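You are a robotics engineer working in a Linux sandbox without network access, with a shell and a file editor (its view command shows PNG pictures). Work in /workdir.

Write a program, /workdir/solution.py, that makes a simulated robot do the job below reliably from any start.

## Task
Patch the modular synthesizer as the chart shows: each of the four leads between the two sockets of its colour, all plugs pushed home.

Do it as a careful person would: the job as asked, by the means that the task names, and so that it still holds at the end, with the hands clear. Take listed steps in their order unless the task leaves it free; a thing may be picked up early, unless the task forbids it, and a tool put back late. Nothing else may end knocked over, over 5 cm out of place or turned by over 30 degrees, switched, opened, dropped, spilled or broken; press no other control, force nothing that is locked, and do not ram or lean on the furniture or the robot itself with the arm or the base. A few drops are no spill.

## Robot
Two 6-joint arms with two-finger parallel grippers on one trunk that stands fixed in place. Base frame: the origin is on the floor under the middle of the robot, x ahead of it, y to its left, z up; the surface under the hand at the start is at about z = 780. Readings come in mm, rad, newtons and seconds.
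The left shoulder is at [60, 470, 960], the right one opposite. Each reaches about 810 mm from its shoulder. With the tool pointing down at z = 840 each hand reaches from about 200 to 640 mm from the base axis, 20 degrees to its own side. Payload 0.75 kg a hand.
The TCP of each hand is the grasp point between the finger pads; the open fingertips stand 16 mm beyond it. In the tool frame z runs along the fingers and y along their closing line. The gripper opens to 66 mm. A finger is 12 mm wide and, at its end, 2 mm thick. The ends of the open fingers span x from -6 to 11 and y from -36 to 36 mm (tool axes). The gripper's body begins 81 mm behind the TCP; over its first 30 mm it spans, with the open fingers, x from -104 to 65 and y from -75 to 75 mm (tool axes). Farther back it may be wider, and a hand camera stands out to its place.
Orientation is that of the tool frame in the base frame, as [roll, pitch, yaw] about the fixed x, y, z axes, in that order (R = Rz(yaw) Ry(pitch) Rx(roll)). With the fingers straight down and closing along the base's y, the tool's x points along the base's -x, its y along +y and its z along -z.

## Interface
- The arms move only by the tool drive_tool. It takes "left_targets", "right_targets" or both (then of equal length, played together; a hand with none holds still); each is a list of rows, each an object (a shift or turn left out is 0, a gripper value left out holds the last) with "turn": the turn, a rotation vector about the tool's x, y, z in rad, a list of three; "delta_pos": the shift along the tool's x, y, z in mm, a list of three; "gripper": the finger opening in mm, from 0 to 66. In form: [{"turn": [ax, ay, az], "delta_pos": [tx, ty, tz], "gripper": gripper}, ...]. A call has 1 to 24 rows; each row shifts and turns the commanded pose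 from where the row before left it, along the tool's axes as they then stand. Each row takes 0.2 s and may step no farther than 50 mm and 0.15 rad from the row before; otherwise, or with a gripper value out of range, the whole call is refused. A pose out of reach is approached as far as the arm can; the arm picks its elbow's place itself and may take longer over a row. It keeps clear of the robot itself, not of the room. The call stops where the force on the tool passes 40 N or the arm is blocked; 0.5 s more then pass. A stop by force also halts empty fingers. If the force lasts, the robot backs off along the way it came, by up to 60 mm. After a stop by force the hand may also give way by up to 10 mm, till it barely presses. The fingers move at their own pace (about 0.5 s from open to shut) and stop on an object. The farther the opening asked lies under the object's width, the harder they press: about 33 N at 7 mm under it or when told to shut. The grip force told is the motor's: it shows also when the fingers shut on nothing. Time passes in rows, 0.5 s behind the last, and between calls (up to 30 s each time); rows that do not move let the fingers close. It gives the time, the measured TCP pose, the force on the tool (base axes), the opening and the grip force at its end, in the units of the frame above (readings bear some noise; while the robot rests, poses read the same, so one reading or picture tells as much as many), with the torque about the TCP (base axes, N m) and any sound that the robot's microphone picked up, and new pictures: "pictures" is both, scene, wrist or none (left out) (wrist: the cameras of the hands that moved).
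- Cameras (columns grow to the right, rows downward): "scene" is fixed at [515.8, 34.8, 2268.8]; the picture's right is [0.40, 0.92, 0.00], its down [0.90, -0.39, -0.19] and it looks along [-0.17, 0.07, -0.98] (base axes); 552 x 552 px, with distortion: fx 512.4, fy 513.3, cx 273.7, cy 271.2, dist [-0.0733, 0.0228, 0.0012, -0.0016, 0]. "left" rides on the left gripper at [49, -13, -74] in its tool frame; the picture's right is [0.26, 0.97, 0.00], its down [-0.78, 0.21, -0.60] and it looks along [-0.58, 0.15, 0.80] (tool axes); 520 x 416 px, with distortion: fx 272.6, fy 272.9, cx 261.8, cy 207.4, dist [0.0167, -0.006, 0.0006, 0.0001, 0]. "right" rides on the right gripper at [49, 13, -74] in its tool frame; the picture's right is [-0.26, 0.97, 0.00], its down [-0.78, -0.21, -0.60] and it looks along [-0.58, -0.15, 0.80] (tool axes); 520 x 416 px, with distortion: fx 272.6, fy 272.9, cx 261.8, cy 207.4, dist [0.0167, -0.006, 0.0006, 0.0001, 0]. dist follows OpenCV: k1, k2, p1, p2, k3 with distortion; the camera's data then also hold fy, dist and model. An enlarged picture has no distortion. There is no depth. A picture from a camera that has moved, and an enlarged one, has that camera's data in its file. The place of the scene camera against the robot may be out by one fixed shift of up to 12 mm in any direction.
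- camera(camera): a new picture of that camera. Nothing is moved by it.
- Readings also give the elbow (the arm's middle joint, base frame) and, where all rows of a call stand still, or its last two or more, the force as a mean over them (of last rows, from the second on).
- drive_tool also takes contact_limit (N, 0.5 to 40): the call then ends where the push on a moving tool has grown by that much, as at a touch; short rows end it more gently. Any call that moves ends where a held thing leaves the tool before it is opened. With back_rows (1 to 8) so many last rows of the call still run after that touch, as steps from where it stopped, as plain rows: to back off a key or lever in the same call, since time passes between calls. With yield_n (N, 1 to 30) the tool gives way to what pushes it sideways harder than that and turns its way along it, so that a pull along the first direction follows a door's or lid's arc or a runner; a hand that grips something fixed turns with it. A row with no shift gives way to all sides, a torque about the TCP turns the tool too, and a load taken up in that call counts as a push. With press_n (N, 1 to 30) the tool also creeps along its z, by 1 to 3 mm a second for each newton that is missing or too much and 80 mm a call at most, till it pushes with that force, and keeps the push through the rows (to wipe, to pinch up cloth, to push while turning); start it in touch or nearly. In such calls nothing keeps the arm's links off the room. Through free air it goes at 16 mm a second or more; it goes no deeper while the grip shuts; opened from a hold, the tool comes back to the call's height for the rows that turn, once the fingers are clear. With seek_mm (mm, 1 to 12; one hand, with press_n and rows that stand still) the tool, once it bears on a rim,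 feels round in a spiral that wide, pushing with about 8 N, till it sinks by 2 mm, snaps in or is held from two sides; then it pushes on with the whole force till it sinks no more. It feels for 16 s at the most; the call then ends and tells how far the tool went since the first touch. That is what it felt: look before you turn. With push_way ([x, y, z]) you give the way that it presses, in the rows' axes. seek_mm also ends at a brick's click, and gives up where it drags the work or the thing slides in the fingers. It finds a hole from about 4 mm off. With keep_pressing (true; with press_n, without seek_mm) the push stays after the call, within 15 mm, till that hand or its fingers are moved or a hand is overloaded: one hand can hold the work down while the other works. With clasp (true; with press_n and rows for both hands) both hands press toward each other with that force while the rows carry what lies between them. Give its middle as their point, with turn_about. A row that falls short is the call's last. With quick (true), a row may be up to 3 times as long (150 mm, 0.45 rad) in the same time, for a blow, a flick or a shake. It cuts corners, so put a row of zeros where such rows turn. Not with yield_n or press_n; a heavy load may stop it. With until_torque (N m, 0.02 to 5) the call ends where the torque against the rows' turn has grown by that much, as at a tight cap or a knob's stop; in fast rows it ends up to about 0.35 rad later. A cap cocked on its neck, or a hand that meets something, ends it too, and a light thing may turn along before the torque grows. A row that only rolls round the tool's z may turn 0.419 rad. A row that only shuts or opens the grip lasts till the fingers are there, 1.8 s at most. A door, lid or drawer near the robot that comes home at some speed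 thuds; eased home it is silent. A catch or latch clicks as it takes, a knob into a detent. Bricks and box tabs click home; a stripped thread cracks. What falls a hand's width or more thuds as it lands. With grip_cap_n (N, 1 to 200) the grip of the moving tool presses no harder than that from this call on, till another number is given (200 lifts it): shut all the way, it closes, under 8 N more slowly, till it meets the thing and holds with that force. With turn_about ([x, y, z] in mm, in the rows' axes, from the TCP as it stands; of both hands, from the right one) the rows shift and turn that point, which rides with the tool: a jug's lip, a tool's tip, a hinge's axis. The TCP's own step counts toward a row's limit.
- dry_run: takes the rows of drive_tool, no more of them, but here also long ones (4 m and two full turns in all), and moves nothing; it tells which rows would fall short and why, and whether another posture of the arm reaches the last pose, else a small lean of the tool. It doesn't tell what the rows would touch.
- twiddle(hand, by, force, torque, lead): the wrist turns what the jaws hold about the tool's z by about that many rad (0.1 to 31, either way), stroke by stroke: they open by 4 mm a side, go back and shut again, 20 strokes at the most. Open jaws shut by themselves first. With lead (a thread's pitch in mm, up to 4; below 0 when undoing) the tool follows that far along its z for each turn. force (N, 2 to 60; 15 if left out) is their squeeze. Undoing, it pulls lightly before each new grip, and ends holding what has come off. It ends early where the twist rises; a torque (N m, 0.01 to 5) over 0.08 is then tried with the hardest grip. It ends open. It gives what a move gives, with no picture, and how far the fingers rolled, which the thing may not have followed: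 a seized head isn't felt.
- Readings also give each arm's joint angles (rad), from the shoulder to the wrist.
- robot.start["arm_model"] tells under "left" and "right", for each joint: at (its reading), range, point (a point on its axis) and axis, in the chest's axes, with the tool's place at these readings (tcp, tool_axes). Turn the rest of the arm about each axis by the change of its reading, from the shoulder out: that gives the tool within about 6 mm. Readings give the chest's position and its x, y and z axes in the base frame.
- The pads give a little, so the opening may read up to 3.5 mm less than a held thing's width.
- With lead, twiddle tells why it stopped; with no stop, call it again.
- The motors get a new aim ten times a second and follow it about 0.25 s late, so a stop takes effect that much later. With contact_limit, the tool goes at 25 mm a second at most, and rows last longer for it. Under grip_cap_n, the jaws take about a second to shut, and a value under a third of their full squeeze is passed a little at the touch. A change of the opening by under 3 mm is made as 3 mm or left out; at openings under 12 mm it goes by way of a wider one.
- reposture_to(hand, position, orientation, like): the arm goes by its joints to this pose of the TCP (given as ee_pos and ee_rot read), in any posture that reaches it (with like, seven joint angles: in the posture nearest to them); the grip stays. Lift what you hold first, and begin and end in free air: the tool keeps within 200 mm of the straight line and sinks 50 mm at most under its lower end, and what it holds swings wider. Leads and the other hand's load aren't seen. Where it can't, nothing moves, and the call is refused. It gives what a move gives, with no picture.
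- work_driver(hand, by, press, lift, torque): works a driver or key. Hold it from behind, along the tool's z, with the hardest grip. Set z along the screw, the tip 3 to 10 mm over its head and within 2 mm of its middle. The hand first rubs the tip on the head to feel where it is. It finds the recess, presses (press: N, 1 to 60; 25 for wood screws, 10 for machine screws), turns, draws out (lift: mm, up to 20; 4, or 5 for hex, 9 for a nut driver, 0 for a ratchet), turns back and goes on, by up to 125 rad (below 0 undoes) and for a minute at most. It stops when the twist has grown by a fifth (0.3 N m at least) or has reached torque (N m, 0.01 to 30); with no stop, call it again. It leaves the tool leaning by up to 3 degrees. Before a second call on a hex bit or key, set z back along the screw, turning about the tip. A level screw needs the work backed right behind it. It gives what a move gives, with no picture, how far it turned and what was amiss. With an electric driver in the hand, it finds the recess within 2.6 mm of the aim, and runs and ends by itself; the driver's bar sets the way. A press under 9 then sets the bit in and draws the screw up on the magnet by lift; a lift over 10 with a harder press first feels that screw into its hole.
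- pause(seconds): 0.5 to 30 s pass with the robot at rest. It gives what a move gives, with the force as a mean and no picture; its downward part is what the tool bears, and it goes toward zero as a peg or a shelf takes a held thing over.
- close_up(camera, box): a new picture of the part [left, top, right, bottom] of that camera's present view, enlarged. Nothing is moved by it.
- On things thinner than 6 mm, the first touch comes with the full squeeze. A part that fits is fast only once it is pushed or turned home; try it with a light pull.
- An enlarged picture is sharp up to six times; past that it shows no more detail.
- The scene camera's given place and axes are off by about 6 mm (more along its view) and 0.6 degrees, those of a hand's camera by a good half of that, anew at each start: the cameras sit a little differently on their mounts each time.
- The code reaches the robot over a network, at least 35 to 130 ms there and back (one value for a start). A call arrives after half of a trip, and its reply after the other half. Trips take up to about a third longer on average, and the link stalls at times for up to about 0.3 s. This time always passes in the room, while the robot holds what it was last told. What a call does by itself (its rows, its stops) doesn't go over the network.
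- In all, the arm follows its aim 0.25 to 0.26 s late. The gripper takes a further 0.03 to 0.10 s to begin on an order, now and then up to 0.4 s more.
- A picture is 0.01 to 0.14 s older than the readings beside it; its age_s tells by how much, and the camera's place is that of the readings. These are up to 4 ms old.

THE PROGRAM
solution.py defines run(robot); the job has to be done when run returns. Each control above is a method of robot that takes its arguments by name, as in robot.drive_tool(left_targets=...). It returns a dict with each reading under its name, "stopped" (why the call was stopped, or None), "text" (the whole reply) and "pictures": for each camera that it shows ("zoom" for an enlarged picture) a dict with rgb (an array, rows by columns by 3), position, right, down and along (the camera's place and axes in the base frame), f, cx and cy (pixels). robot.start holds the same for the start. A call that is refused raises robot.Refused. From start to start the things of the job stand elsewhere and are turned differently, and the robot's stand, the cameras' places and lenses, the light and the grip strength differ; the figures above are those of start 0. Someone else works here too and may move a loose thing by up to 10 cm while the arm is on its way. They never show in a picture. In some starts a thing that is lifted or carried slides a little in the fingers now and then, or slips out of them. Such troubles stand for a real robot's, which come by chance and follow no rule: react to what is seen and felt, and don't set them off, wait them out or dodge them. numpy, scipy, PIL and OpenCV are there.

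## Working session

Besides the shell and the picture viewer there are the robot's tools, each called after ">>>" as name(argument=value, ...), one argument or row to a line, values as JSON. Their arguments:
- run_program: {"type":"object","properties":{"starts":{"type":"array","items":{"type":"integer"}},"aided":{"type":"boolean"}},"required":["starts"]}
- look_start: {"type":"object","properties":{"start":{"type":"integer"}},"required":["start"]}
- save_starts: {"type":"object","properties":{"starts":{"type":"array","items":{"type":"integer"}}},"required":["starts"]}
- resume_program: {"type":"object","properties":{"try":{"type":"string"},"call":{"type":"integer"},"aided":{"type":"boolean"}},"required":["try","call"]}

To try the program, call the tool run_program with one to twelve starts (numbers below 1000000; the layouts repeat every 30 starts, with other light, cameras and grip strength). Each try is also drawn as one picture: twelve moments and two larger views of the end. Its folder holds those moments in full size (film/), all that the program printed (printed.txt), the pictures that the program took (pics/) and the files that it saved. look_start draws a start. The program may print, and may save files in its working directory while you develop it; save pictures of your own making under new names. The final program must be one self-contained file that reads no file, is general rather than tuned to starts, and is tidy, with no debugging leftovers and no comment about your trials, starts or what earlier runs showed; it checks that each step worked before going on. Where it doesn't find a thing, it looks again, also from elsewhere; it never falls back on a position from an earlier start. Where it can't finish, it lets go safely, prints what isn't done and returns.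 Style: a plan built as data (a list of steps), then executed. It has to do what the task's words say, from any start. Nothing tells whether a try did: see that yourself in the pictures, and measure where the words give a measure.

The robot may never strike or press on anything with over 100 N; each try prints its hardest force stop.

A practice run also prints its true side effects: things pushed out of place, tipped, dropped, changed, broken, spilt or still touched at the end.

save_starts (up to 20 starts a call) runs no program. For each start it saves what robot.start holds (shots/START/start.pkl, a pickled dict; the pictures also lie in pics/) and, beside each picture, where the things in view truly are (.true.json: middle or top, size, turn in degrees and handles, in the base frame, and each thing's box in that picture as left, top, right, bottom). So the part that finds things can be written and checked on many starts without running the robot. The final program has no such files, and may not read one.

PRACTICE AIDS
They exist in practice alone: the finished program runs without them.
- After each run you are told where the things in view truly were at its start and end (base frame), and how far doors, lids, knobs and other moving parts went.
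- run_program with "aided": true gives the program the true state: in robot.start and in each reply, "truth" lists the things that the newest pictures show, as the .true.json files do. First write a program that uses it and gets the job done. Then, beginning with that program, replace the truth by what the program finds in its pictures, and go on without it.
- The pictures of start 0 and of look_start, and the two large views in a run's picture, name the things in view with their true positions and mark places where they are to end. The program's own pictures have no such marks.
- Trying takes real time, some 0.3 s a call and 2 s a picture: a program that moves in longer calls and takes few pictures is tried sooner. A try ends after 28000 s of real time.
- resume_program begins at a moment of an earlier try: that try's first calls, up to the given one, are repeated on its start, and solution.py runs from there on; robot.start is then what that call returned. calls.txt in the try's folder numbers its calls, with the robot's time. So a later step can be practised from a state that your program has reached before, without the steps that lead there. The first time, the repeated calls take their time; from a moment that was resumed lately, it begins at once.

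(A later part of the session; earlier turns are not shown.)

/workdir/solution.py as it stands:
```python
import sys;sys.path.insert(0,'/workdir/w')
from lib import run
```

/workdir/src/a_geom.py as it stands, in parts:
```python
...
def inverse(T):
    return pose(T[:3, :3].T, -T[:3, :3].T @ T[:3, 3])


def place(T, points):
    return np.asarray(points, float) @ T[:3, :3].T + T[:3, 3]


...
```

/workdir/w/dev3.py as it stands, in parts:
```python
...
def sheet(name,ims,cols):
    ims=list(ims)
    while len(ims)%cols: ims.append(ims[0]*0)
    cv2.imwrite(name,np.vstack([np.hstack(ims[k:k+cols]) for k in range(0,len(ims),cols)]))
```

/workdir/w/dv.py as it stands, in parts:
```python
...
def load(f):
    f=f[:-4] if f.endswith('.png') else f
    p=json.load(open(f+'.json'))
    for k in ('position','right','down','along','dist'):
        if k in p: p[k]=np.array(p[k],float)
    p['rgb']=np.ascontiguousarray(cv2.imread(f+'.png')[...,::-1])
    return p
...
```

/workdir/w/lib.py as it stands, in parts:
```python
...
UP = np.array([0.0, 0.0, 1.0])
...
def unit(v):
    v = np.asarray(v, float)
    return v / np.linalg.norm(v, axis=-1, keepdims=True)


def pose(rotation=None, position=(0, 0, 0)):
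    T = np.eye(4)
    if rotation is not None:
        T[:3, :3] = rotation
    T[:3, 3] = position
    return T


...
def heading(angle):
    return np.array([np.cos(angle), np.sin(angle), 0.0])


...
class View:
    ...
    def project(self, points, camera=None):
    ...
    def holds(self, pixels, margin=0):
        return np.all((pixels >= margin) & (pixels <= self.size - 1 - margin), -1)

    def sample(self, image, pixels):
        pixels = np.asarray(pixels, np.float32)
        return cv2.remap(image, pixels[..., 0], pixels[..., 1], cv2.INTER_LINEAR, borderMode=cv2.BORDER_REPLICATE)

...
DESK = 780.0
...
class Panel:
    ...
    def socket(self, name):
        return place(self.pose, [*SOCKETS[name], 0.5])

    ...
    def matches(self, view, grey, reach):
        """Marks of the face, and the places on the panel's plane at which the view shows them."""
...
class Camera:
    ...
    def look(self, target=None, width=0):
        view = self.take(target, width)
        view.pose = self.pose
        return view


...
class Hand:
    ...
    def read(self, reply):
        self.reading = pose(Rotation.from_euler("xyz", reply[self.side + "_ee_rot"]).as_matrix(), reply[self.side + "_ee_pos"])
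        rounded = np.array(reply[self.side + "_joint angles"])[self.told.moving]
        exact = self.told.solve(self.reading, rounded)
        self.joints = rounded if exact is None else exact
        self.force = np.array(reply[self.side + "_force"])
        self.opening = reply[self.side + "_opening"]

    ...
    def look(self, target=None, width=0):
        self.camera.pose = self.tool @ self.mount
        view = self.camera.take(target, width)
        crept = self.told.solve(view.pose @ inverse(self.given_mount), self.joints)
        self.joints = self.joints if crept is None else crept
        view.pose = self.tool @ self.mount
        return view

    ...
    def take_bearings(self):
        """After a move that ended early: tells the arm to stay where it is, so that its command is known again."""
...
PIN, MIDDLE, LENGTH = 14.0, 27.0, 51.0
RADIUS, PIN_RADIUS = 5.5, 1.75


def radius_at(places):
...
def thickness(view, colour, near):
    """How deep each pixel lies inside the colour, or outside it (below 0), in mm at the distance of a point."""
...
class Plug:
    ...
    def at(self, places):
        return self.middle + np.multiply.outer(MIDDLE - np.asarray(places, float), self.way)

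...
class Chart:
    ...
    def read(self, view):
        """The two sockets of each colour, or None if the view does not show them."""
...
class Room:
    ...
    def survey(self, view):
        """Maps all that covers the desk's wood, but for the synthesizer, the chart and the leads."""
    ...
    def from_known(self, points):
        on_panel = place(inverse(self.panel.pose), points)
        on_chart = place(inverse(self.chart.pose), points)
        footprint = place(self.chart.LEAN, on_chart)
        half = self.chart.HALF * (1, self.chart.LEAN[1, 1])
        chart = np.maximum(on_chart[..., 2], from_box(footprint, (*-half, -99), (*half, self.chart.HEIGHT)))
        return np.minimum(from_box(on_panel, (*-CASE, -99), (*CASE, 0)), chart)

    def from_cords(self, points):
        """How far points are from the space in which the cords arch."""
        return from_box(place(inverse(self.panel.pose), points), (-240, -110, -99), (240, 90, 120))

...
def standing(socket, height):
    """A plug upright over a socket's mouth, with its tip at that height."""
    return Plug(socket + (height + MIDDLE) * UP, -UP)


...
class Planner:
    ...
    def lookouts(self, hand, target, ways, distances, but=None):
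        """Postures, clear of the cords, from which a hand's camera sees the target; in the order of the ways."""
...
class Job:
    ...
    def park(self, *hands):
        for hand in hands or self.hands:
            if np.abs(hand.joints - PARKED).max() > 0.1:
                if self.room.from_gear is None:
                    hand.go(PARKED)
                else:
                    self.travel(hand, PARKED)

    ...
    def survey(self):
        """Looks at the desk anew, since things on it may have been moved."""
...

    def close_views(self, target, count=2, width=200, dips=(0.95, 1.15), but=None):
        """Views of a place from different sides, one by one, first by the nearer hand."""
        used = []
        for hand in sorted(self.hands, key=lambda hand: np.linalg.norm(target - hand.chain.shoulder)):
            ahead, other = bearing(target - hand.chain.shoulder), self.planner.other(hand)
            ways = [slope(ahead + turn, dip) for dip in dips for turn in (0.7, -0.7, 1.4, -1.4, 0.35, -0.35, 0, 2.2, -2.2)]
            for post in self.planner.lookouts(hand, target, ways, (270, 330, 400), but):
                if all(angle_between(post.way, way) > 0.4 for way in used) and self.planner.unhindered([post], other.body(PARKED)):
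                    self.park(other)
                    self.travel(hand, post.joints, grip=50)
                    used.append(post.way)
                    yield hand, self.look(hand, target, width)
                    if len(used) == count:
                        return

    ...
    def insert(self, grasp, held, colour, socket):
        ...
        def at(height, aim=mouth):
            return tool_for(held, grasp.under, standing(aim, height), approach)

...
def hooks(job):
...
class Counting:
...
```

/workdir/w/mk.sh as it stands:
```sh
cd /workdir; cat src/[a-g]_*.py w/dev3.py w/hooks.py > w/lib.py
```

View /workdir/w/t.png

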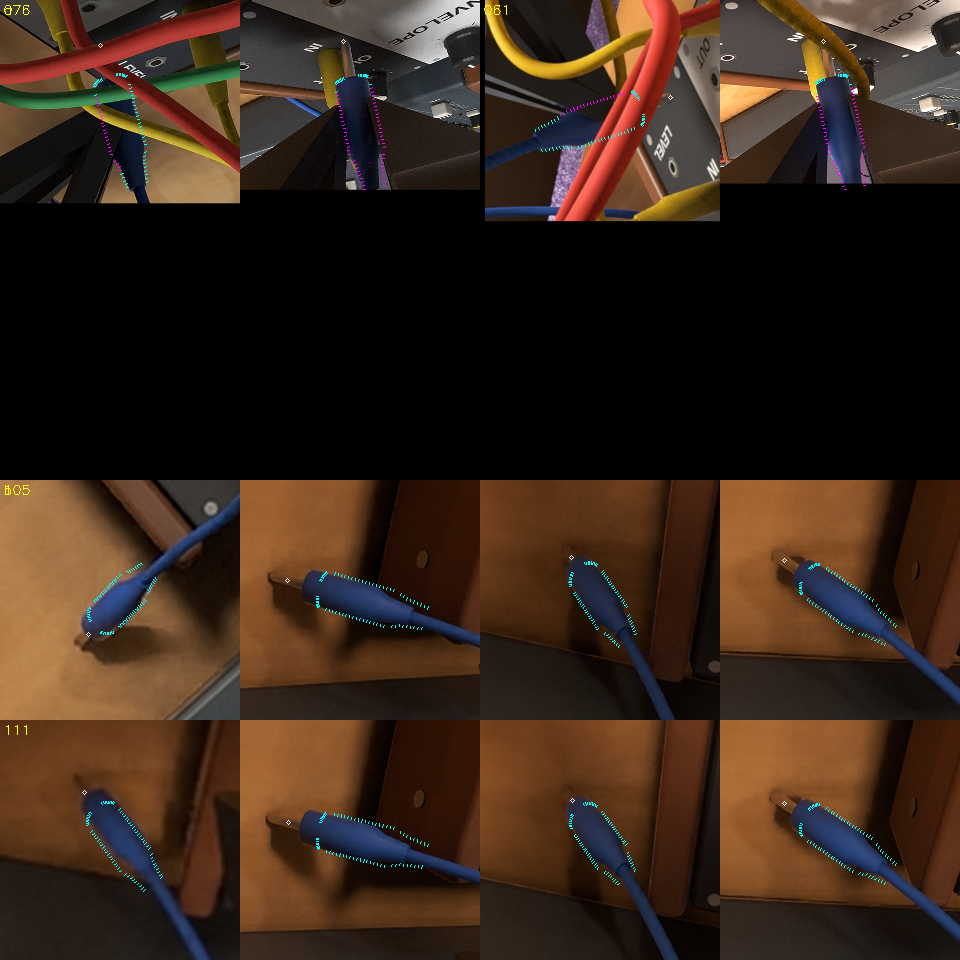

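```bash
cd /workdir; cp -r src w/src_029; python - <<'E'
p='src/d_plug.py';s=open(p).read()
s=s.replace('RADIUS, PIN_RADIUS = 5.5, 1.75\n','RADIUS, PIN_RADIUS = 5.5, 1.75\nCORD, CORD_STEP = 275.0, 5.0  # the length of a cord from tail to tail, and the steps in which it is traced\n')
s+='''

def trace(views, colour, plug, solid):
    """Points along a plug's cord as far as the views agree on it. Solid tells which points lie in things that hide it."""
    depths = [thickness(view, colour, plug.middle)[0] for view in views]
    bends = np.array([(0, 0)] + [0.15 * ring * heading(k * np.pi / 3 / ring)[:2] for ring in (1, 2, 3) for k in range(6 * ring)])
    paths, ways, scores, best = plug.at([[LENGTH]]), -plug.way[None], np.zeros(1), (0, plug.at([LENGTH]))
    for _ in range(int((CORD + LENGTH) / CORD_STEP)):
        across = unit(np.cross(ways, (0.53, 0.29, 0.1)))
        ways = unit(ways[:, None] + bends @ np.stack([across, np.cross(ways, across)], 1))
        points = paths[:, -1:] + CORD_STEP * ways
        scores = scores[:, None] - 8 * (bends ** 2).sum(1) - 20 * solid(points)
        for view, depth in zip(views, depths):
            pixels = view.project(points)
            behind = solid(points + np.multiply.outer((6, 20, 40), unit(view.pose[:3, 3] - points))).any(0)
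            match = np.clip(view.sample(depth, pixels) + 1, -5, 2.5)
            scores = scores + np.where(view.holds(pixels) & ~behind, match, -0.3)
        order = np.argsort(-scores, axis=None)[:3000]
        _, first = np.unique(np.round(points.reshape(-1, 3)[order] / 1.5), axis=0, return_index=True)
        rows, columns = np.unravel_index(order[np.sort(first)[:250]], scores.shape)
        paths = np.concatenate([paths[rows], points[rows, columns, None]], 1)
        ways, scores = ways[rows, columns], scores[rows, columns]
        best = max(best, (scores[0], paths[0]), key=lambda option: option[0])
    return best[1]
'''
open(p,'w').write(s)
p='src/e_room.py';s=open(p).read()
s=s.replace('''    def from_cords(self, points):''','''    def solid(self, points):
        return (self.from_known(points) < -2) | (points[..., 2] < DESK - 2)

    def from_cords(self, points):''')
open(p,'w').write(s)
p='src/g_job.py';s=open(p).read()
s=s.replace('def close_views(self, target, count=2, width=200, dips=(0.95, 1.15), but=None):','def close_views(self, target, count, width=200, dips=(0.95, 1.15), distances=(270, 330, 400), but=None):')
s=s.replace('self.planner.lookouts(hand, target, ways, (270, 330, 400), but)','self.planner.lookouts(hand, target, ways, distances, but)')
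open(p,'w').write(s)
open('w/res.py','w').write('''import sys;sys.path.insert(0,'/workdir/w')
from lib import *
import glob
COL={'filter in':'red','oscillator out':'red','filter sweep':'green','wobble sine':'green','filter out':'yellow','output in':'yellow','envelope out':'blue','output level':'blue'}
def revive(robot,path,filled=None):
    robot=Counting(robot);job=pickle.load(open(sorted(glob.glob(path))[0],'rb'));job=job[0] if isinstance(job,tuple) else job
    job.refused=robot.Refused;job.scene.robot=robot;r=robot.pause(seconds=.5)
    for h in job.hands: h.robot=h.camera.robot=robot;h.read(r);h.take_bearings()
    if filled is not None: job.room.filled={s:COL[s] for s in filled};job.heights={s:0 for s in filled}
    job.attempts=Counter();hooks(job);return job
''')
open('solution.py','w').write('''import sys;sys.path.insert(0,'/workdir/w')
from res import *
def run(robot):
    job=revive(robot,'/workdir/runs/029_start17/shift*.pkl',['filter sweep','wobble sine','filter in','filter out','output in','envelope out'])
    job.survey();out=[]
    for sock in ('filter in','envelope out'):
        job.park();a=job.panel.socket(sock)+30*UP
        views=[job.scene.look(a,520)]+[v for _,v in job.close_views(a,4,520,distances=(400,330,270),but=sock)]
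        out.append((sock,COL[sock],views))
    pickle.dump((job,out),open('cord.pkl','wb'))
''')
E
sh w/mk.sh; grep -n "STEP blue output" runs/029_start17/log.txt | head -1
```

```text
355:STEP blue output level call 462
```

>>> resume_program(
  try="runs/029_start17",
  call=462,
)

```text
start 17: the program ran to its end; ended at 833 s after 26 calls; force stops 0; side effects: none; picture: runs/030_start17/film.png
truly, at the start (base frame, mm): red patch lead middle [459.0, 311.0, 783.0]; red patch plug middle [420.0, 221.0, 785.0], turned -168.0 degrees; red patch plug middle [464.0, 212.0, 785.0], turned 175.0 degrees; green patch lead middle [524.0, 325.0, 783.0]; green patch plug middle [513.0, 226.0, 785.0], turned -64.0 degrees; green patch plug middle [556.0, 231.0, 785.0], turned -155.0 degrees; yellow patch lead middle [486.0, -342.0, 783.0]; yellow patch plug middle [434.0, -258.0, 785.0], turned -153.0 degrees; yellow patch plug middle [476.0, -244.0, 785.0], turned -151.0 degrees; blue patch lead middle [638.0, -338.0, 783.0]; blue patch plug middle [566.0, -271.0, 785.0], turned -136.0 degrees; blue patch plug middle [602.0, -246.0, 785.0], turned -127.0 degrees; wobble knob middle [550.0, 97.0, 838.0], turned to -0.0 degrees (shut -135.0, open 135.0); output knob middle [561.0, -139.0, 838.0], turned to -0.0 degrees (shut -135.0, open 135.0); oscillator knob middle [553.0, 38.0, 838.0], turned to -0.0 degrees (shut -135.0, open 135.0); envelope knob middle [558.0, -80.0, 838.0], turned to -0.0 degrees (shut -135.0, open 135.0)
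truly, at the end (base frame, mm): red patch lead middle [453.0, -45.0, 849.0]; red patch plug middle [438.0, 43.0, 788.0], turned 25.0 degrees; red patch plug middle [503.0, -10.0, 842.0], turned 95.0 degrees; green patch lead middle [535.0, 32.0, 884.0]; green patch plug middle [498.0, 108.0, 842.0], turned 120.0 degrees; green patch plug middle [473.0, -11.0, 842.0], turned 178.0 degrees; yellow patch lead middle [537.0, -65.0, 920.0]; yellow patch plug middle [509.0, -126.0, 849.0], turned 70.0 degrees; yellow patch plug middle [489.0, -39.0, 842.0], turned 95.0 degrees; blue patch lead middle [561.0, -104.0, 882.0]; blue patch plug middle [479.0, -98.0, 842.0], turned -24.0 degrees; blue patch plug middle [597.0, -181.0, 793.0], turned -23.0 degrees; output knob middle [561.0, -139.0, 838.0], turned to -0.0 degrees (shut -135.0, open 135.0); envelope knob middle [558.0, -80.0, 838.0], turned to -0.0 degrees (shut -135.0, open 135.0); filter knob middle [556.0, -21.0, 838.0], turned to -0.0 degrees (shut -135.0, open 135.0); modular synthesizer middle [516.0, -23.0, 806.0], turned -87.0 degrees
truly, parts that move: wobble knob turns from -135 (shut) to 135 (open) degrees: -0 at the start, -0 to -0 on the way, -0 at the end; output knob turns from -135 (shut) to 135 (open) degrees: -0 at the start, -0 to -0 on the way, -0 at the end; oscillator knob turns from -135 (shut) to 135 (open) degrees: -0 at the start, -0 to -0 on the way, -0 at the end; envelope knob turns from -135 (shut) to 135 (open) degrees: -0 at the start, -0 to -0 on the way, -0 at the end; filter knob turns from -135 (shut) to 135 (open) degrees: -0 at the start, -0 to -0 on the way, -0 at the end; step four button slides from 0 (shut) to 3 (open) mm: -0 at the start, -0 to -0 on the way, -0 at the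 end; step five button slides from 0 (shut) to 3 (open) mm: -0 at the start, -0 to -0 on the way, -0 at the end; drums channel fader slides from 0 (shut) to 72 (open) mm: 0 at the start, 0 to 0 on the way, 0 at the end
```

```bash
cd /workdir; cat >> w/dev3.py <<'E'
def draw_cord(view,pts,size=400):
    px=view.project(pts);c=(px.min(0)+px.max(0))/2;k=size/max(np.ptp(px,axis=0).max()*1.35,120)
    im=cv2.warpAffine(view.rgb[...,::-1],np.array([[k,0,size/2-k*c[0]],[0,k,size/2-k*c[1]]]),(size,size),flags=cv2.INTER_CUBIC)
    for p in (px-c)*k+size/2: cv2.circle(im,(int(p[0]),int(p[1])),1,(255,255,255),-1)
    return im
E
sh w/mk.sh; cat > w/t13.py <<'E'
from res import *
job,out=pickle.load(open(sys.argv[1],'rb'));ims=[]
for sock,c,views in out:
    for c2,s2 in ((c,sock),('yellow','filter out'))[:2 if c=='blue' else 1]:
      t=time.time();pts=trace(views,c2,standing(job.panel.socket(s2),-PIN),job.room.solid)
      print(c2,len(views),'%.1fs'%(time.time()-t),'len',(len(pts)-1)*CORD_STEP,place(inverse(job.panel.pose),pts[-1]))
      ims+=([draw_cord(v,pts,300) for v in views]+[np.zeros((300,300,3),np.uint8)]*5)[:5]
sheet('/workdir/w/t.png',ims,5)
E
cd /tmp; python /workdir/w/t13.py /workdir/runs/030_start17/cord.pkl
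```

```text
red 5 1.7s len 325.0 [-69.33 -75.57 -39.95]
blue 5 1.7s len 150.0 [61.96 75.62 91.93]
yellow 5 1.7s len 325.0 [105.13 -11.33  16.37]
```

View /workdir/w/t.png

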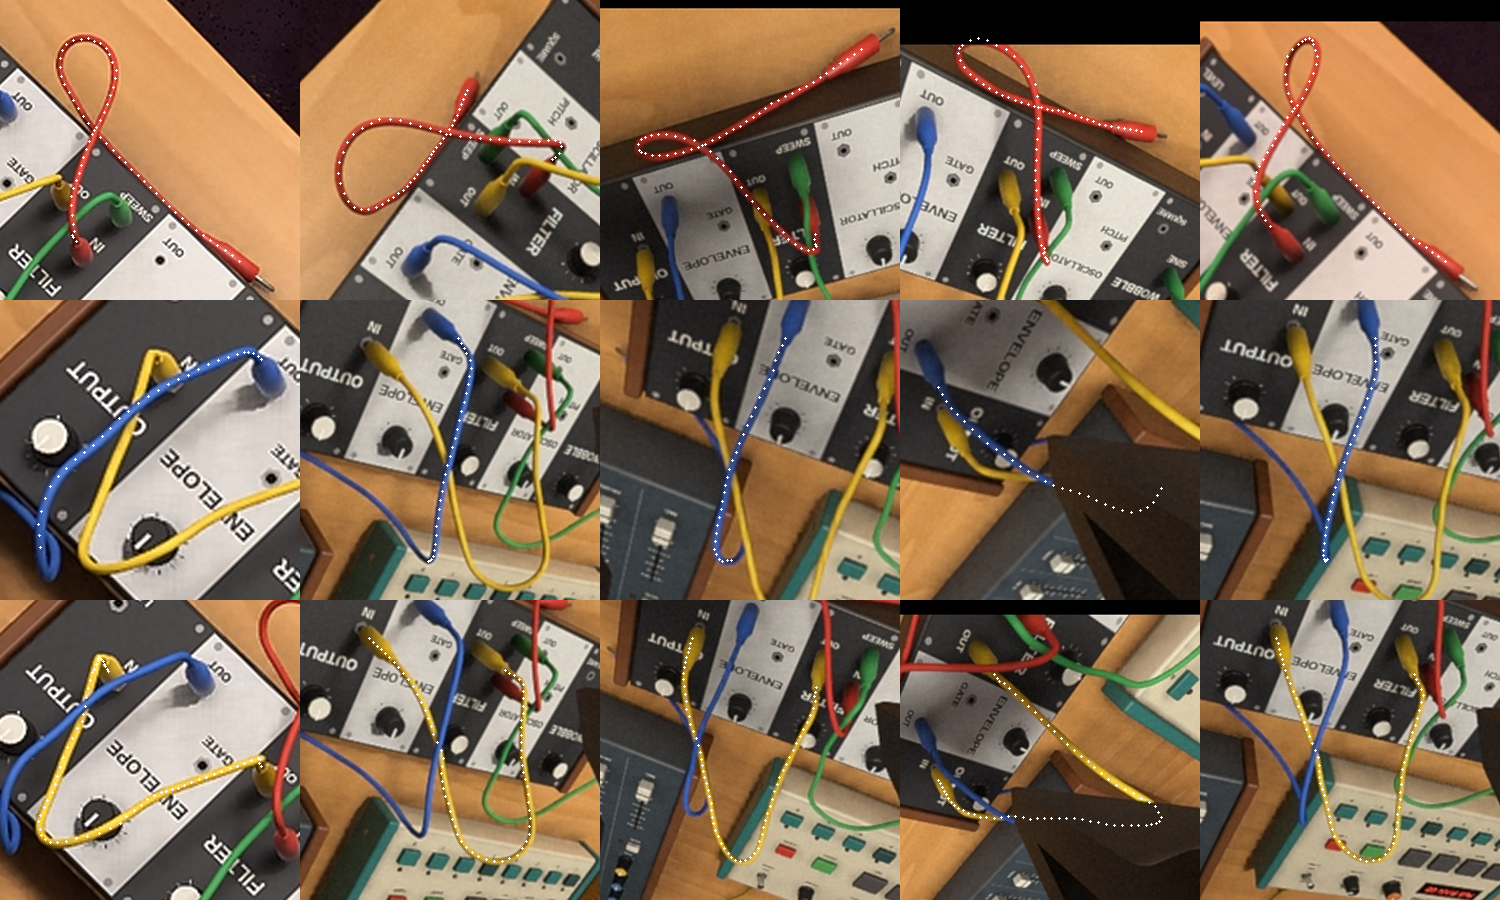

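```bash
cd /workdir; python - <<'E'
p='src/d_plug.py';s=open(p).read()
s=s.replace('275.0, 5.0','300.0, 5.0')
a=s.index('        for view, depth in zip(views, depths):');b=s.index('        order = np.argsort(-scores')
s=s[:a]+'''        matches = []
        for view, depth in zip(views, depths):
            pixels = view.project(points)
            behind = solid(points + np.multiply.outer((6, 20, 40), unit(view.pose[:3, 3] - points))).any(0)
            matches.append(np.where(view.holds(pixels) & ~behind, np.clip(view.sample(depth, pixels) + 1.5, -4, 3), -0.3))
        # In one view, a finger or another cord may be in the way.
        scores = scores + np.sum(matches, 0) - 0.8 * np.minimum(np.min(matches, 0), 0) - 1
'''+s[b:]
open(p,'w').write(s)
E
sh w/mk.sh; cd /tmp; python /workdir/w/t13.py /workdir/runs/030_start17/cord.pkl
```

```text
red 5 1.9s len 345.0 [-80.16 -75.8  -51.7 ]
blue 5 1.8s len 345.0 [169.57  78.2  -49.27]
yellow 5 1.8s len 345.0 [101.35  -7.36  -0.97]
```

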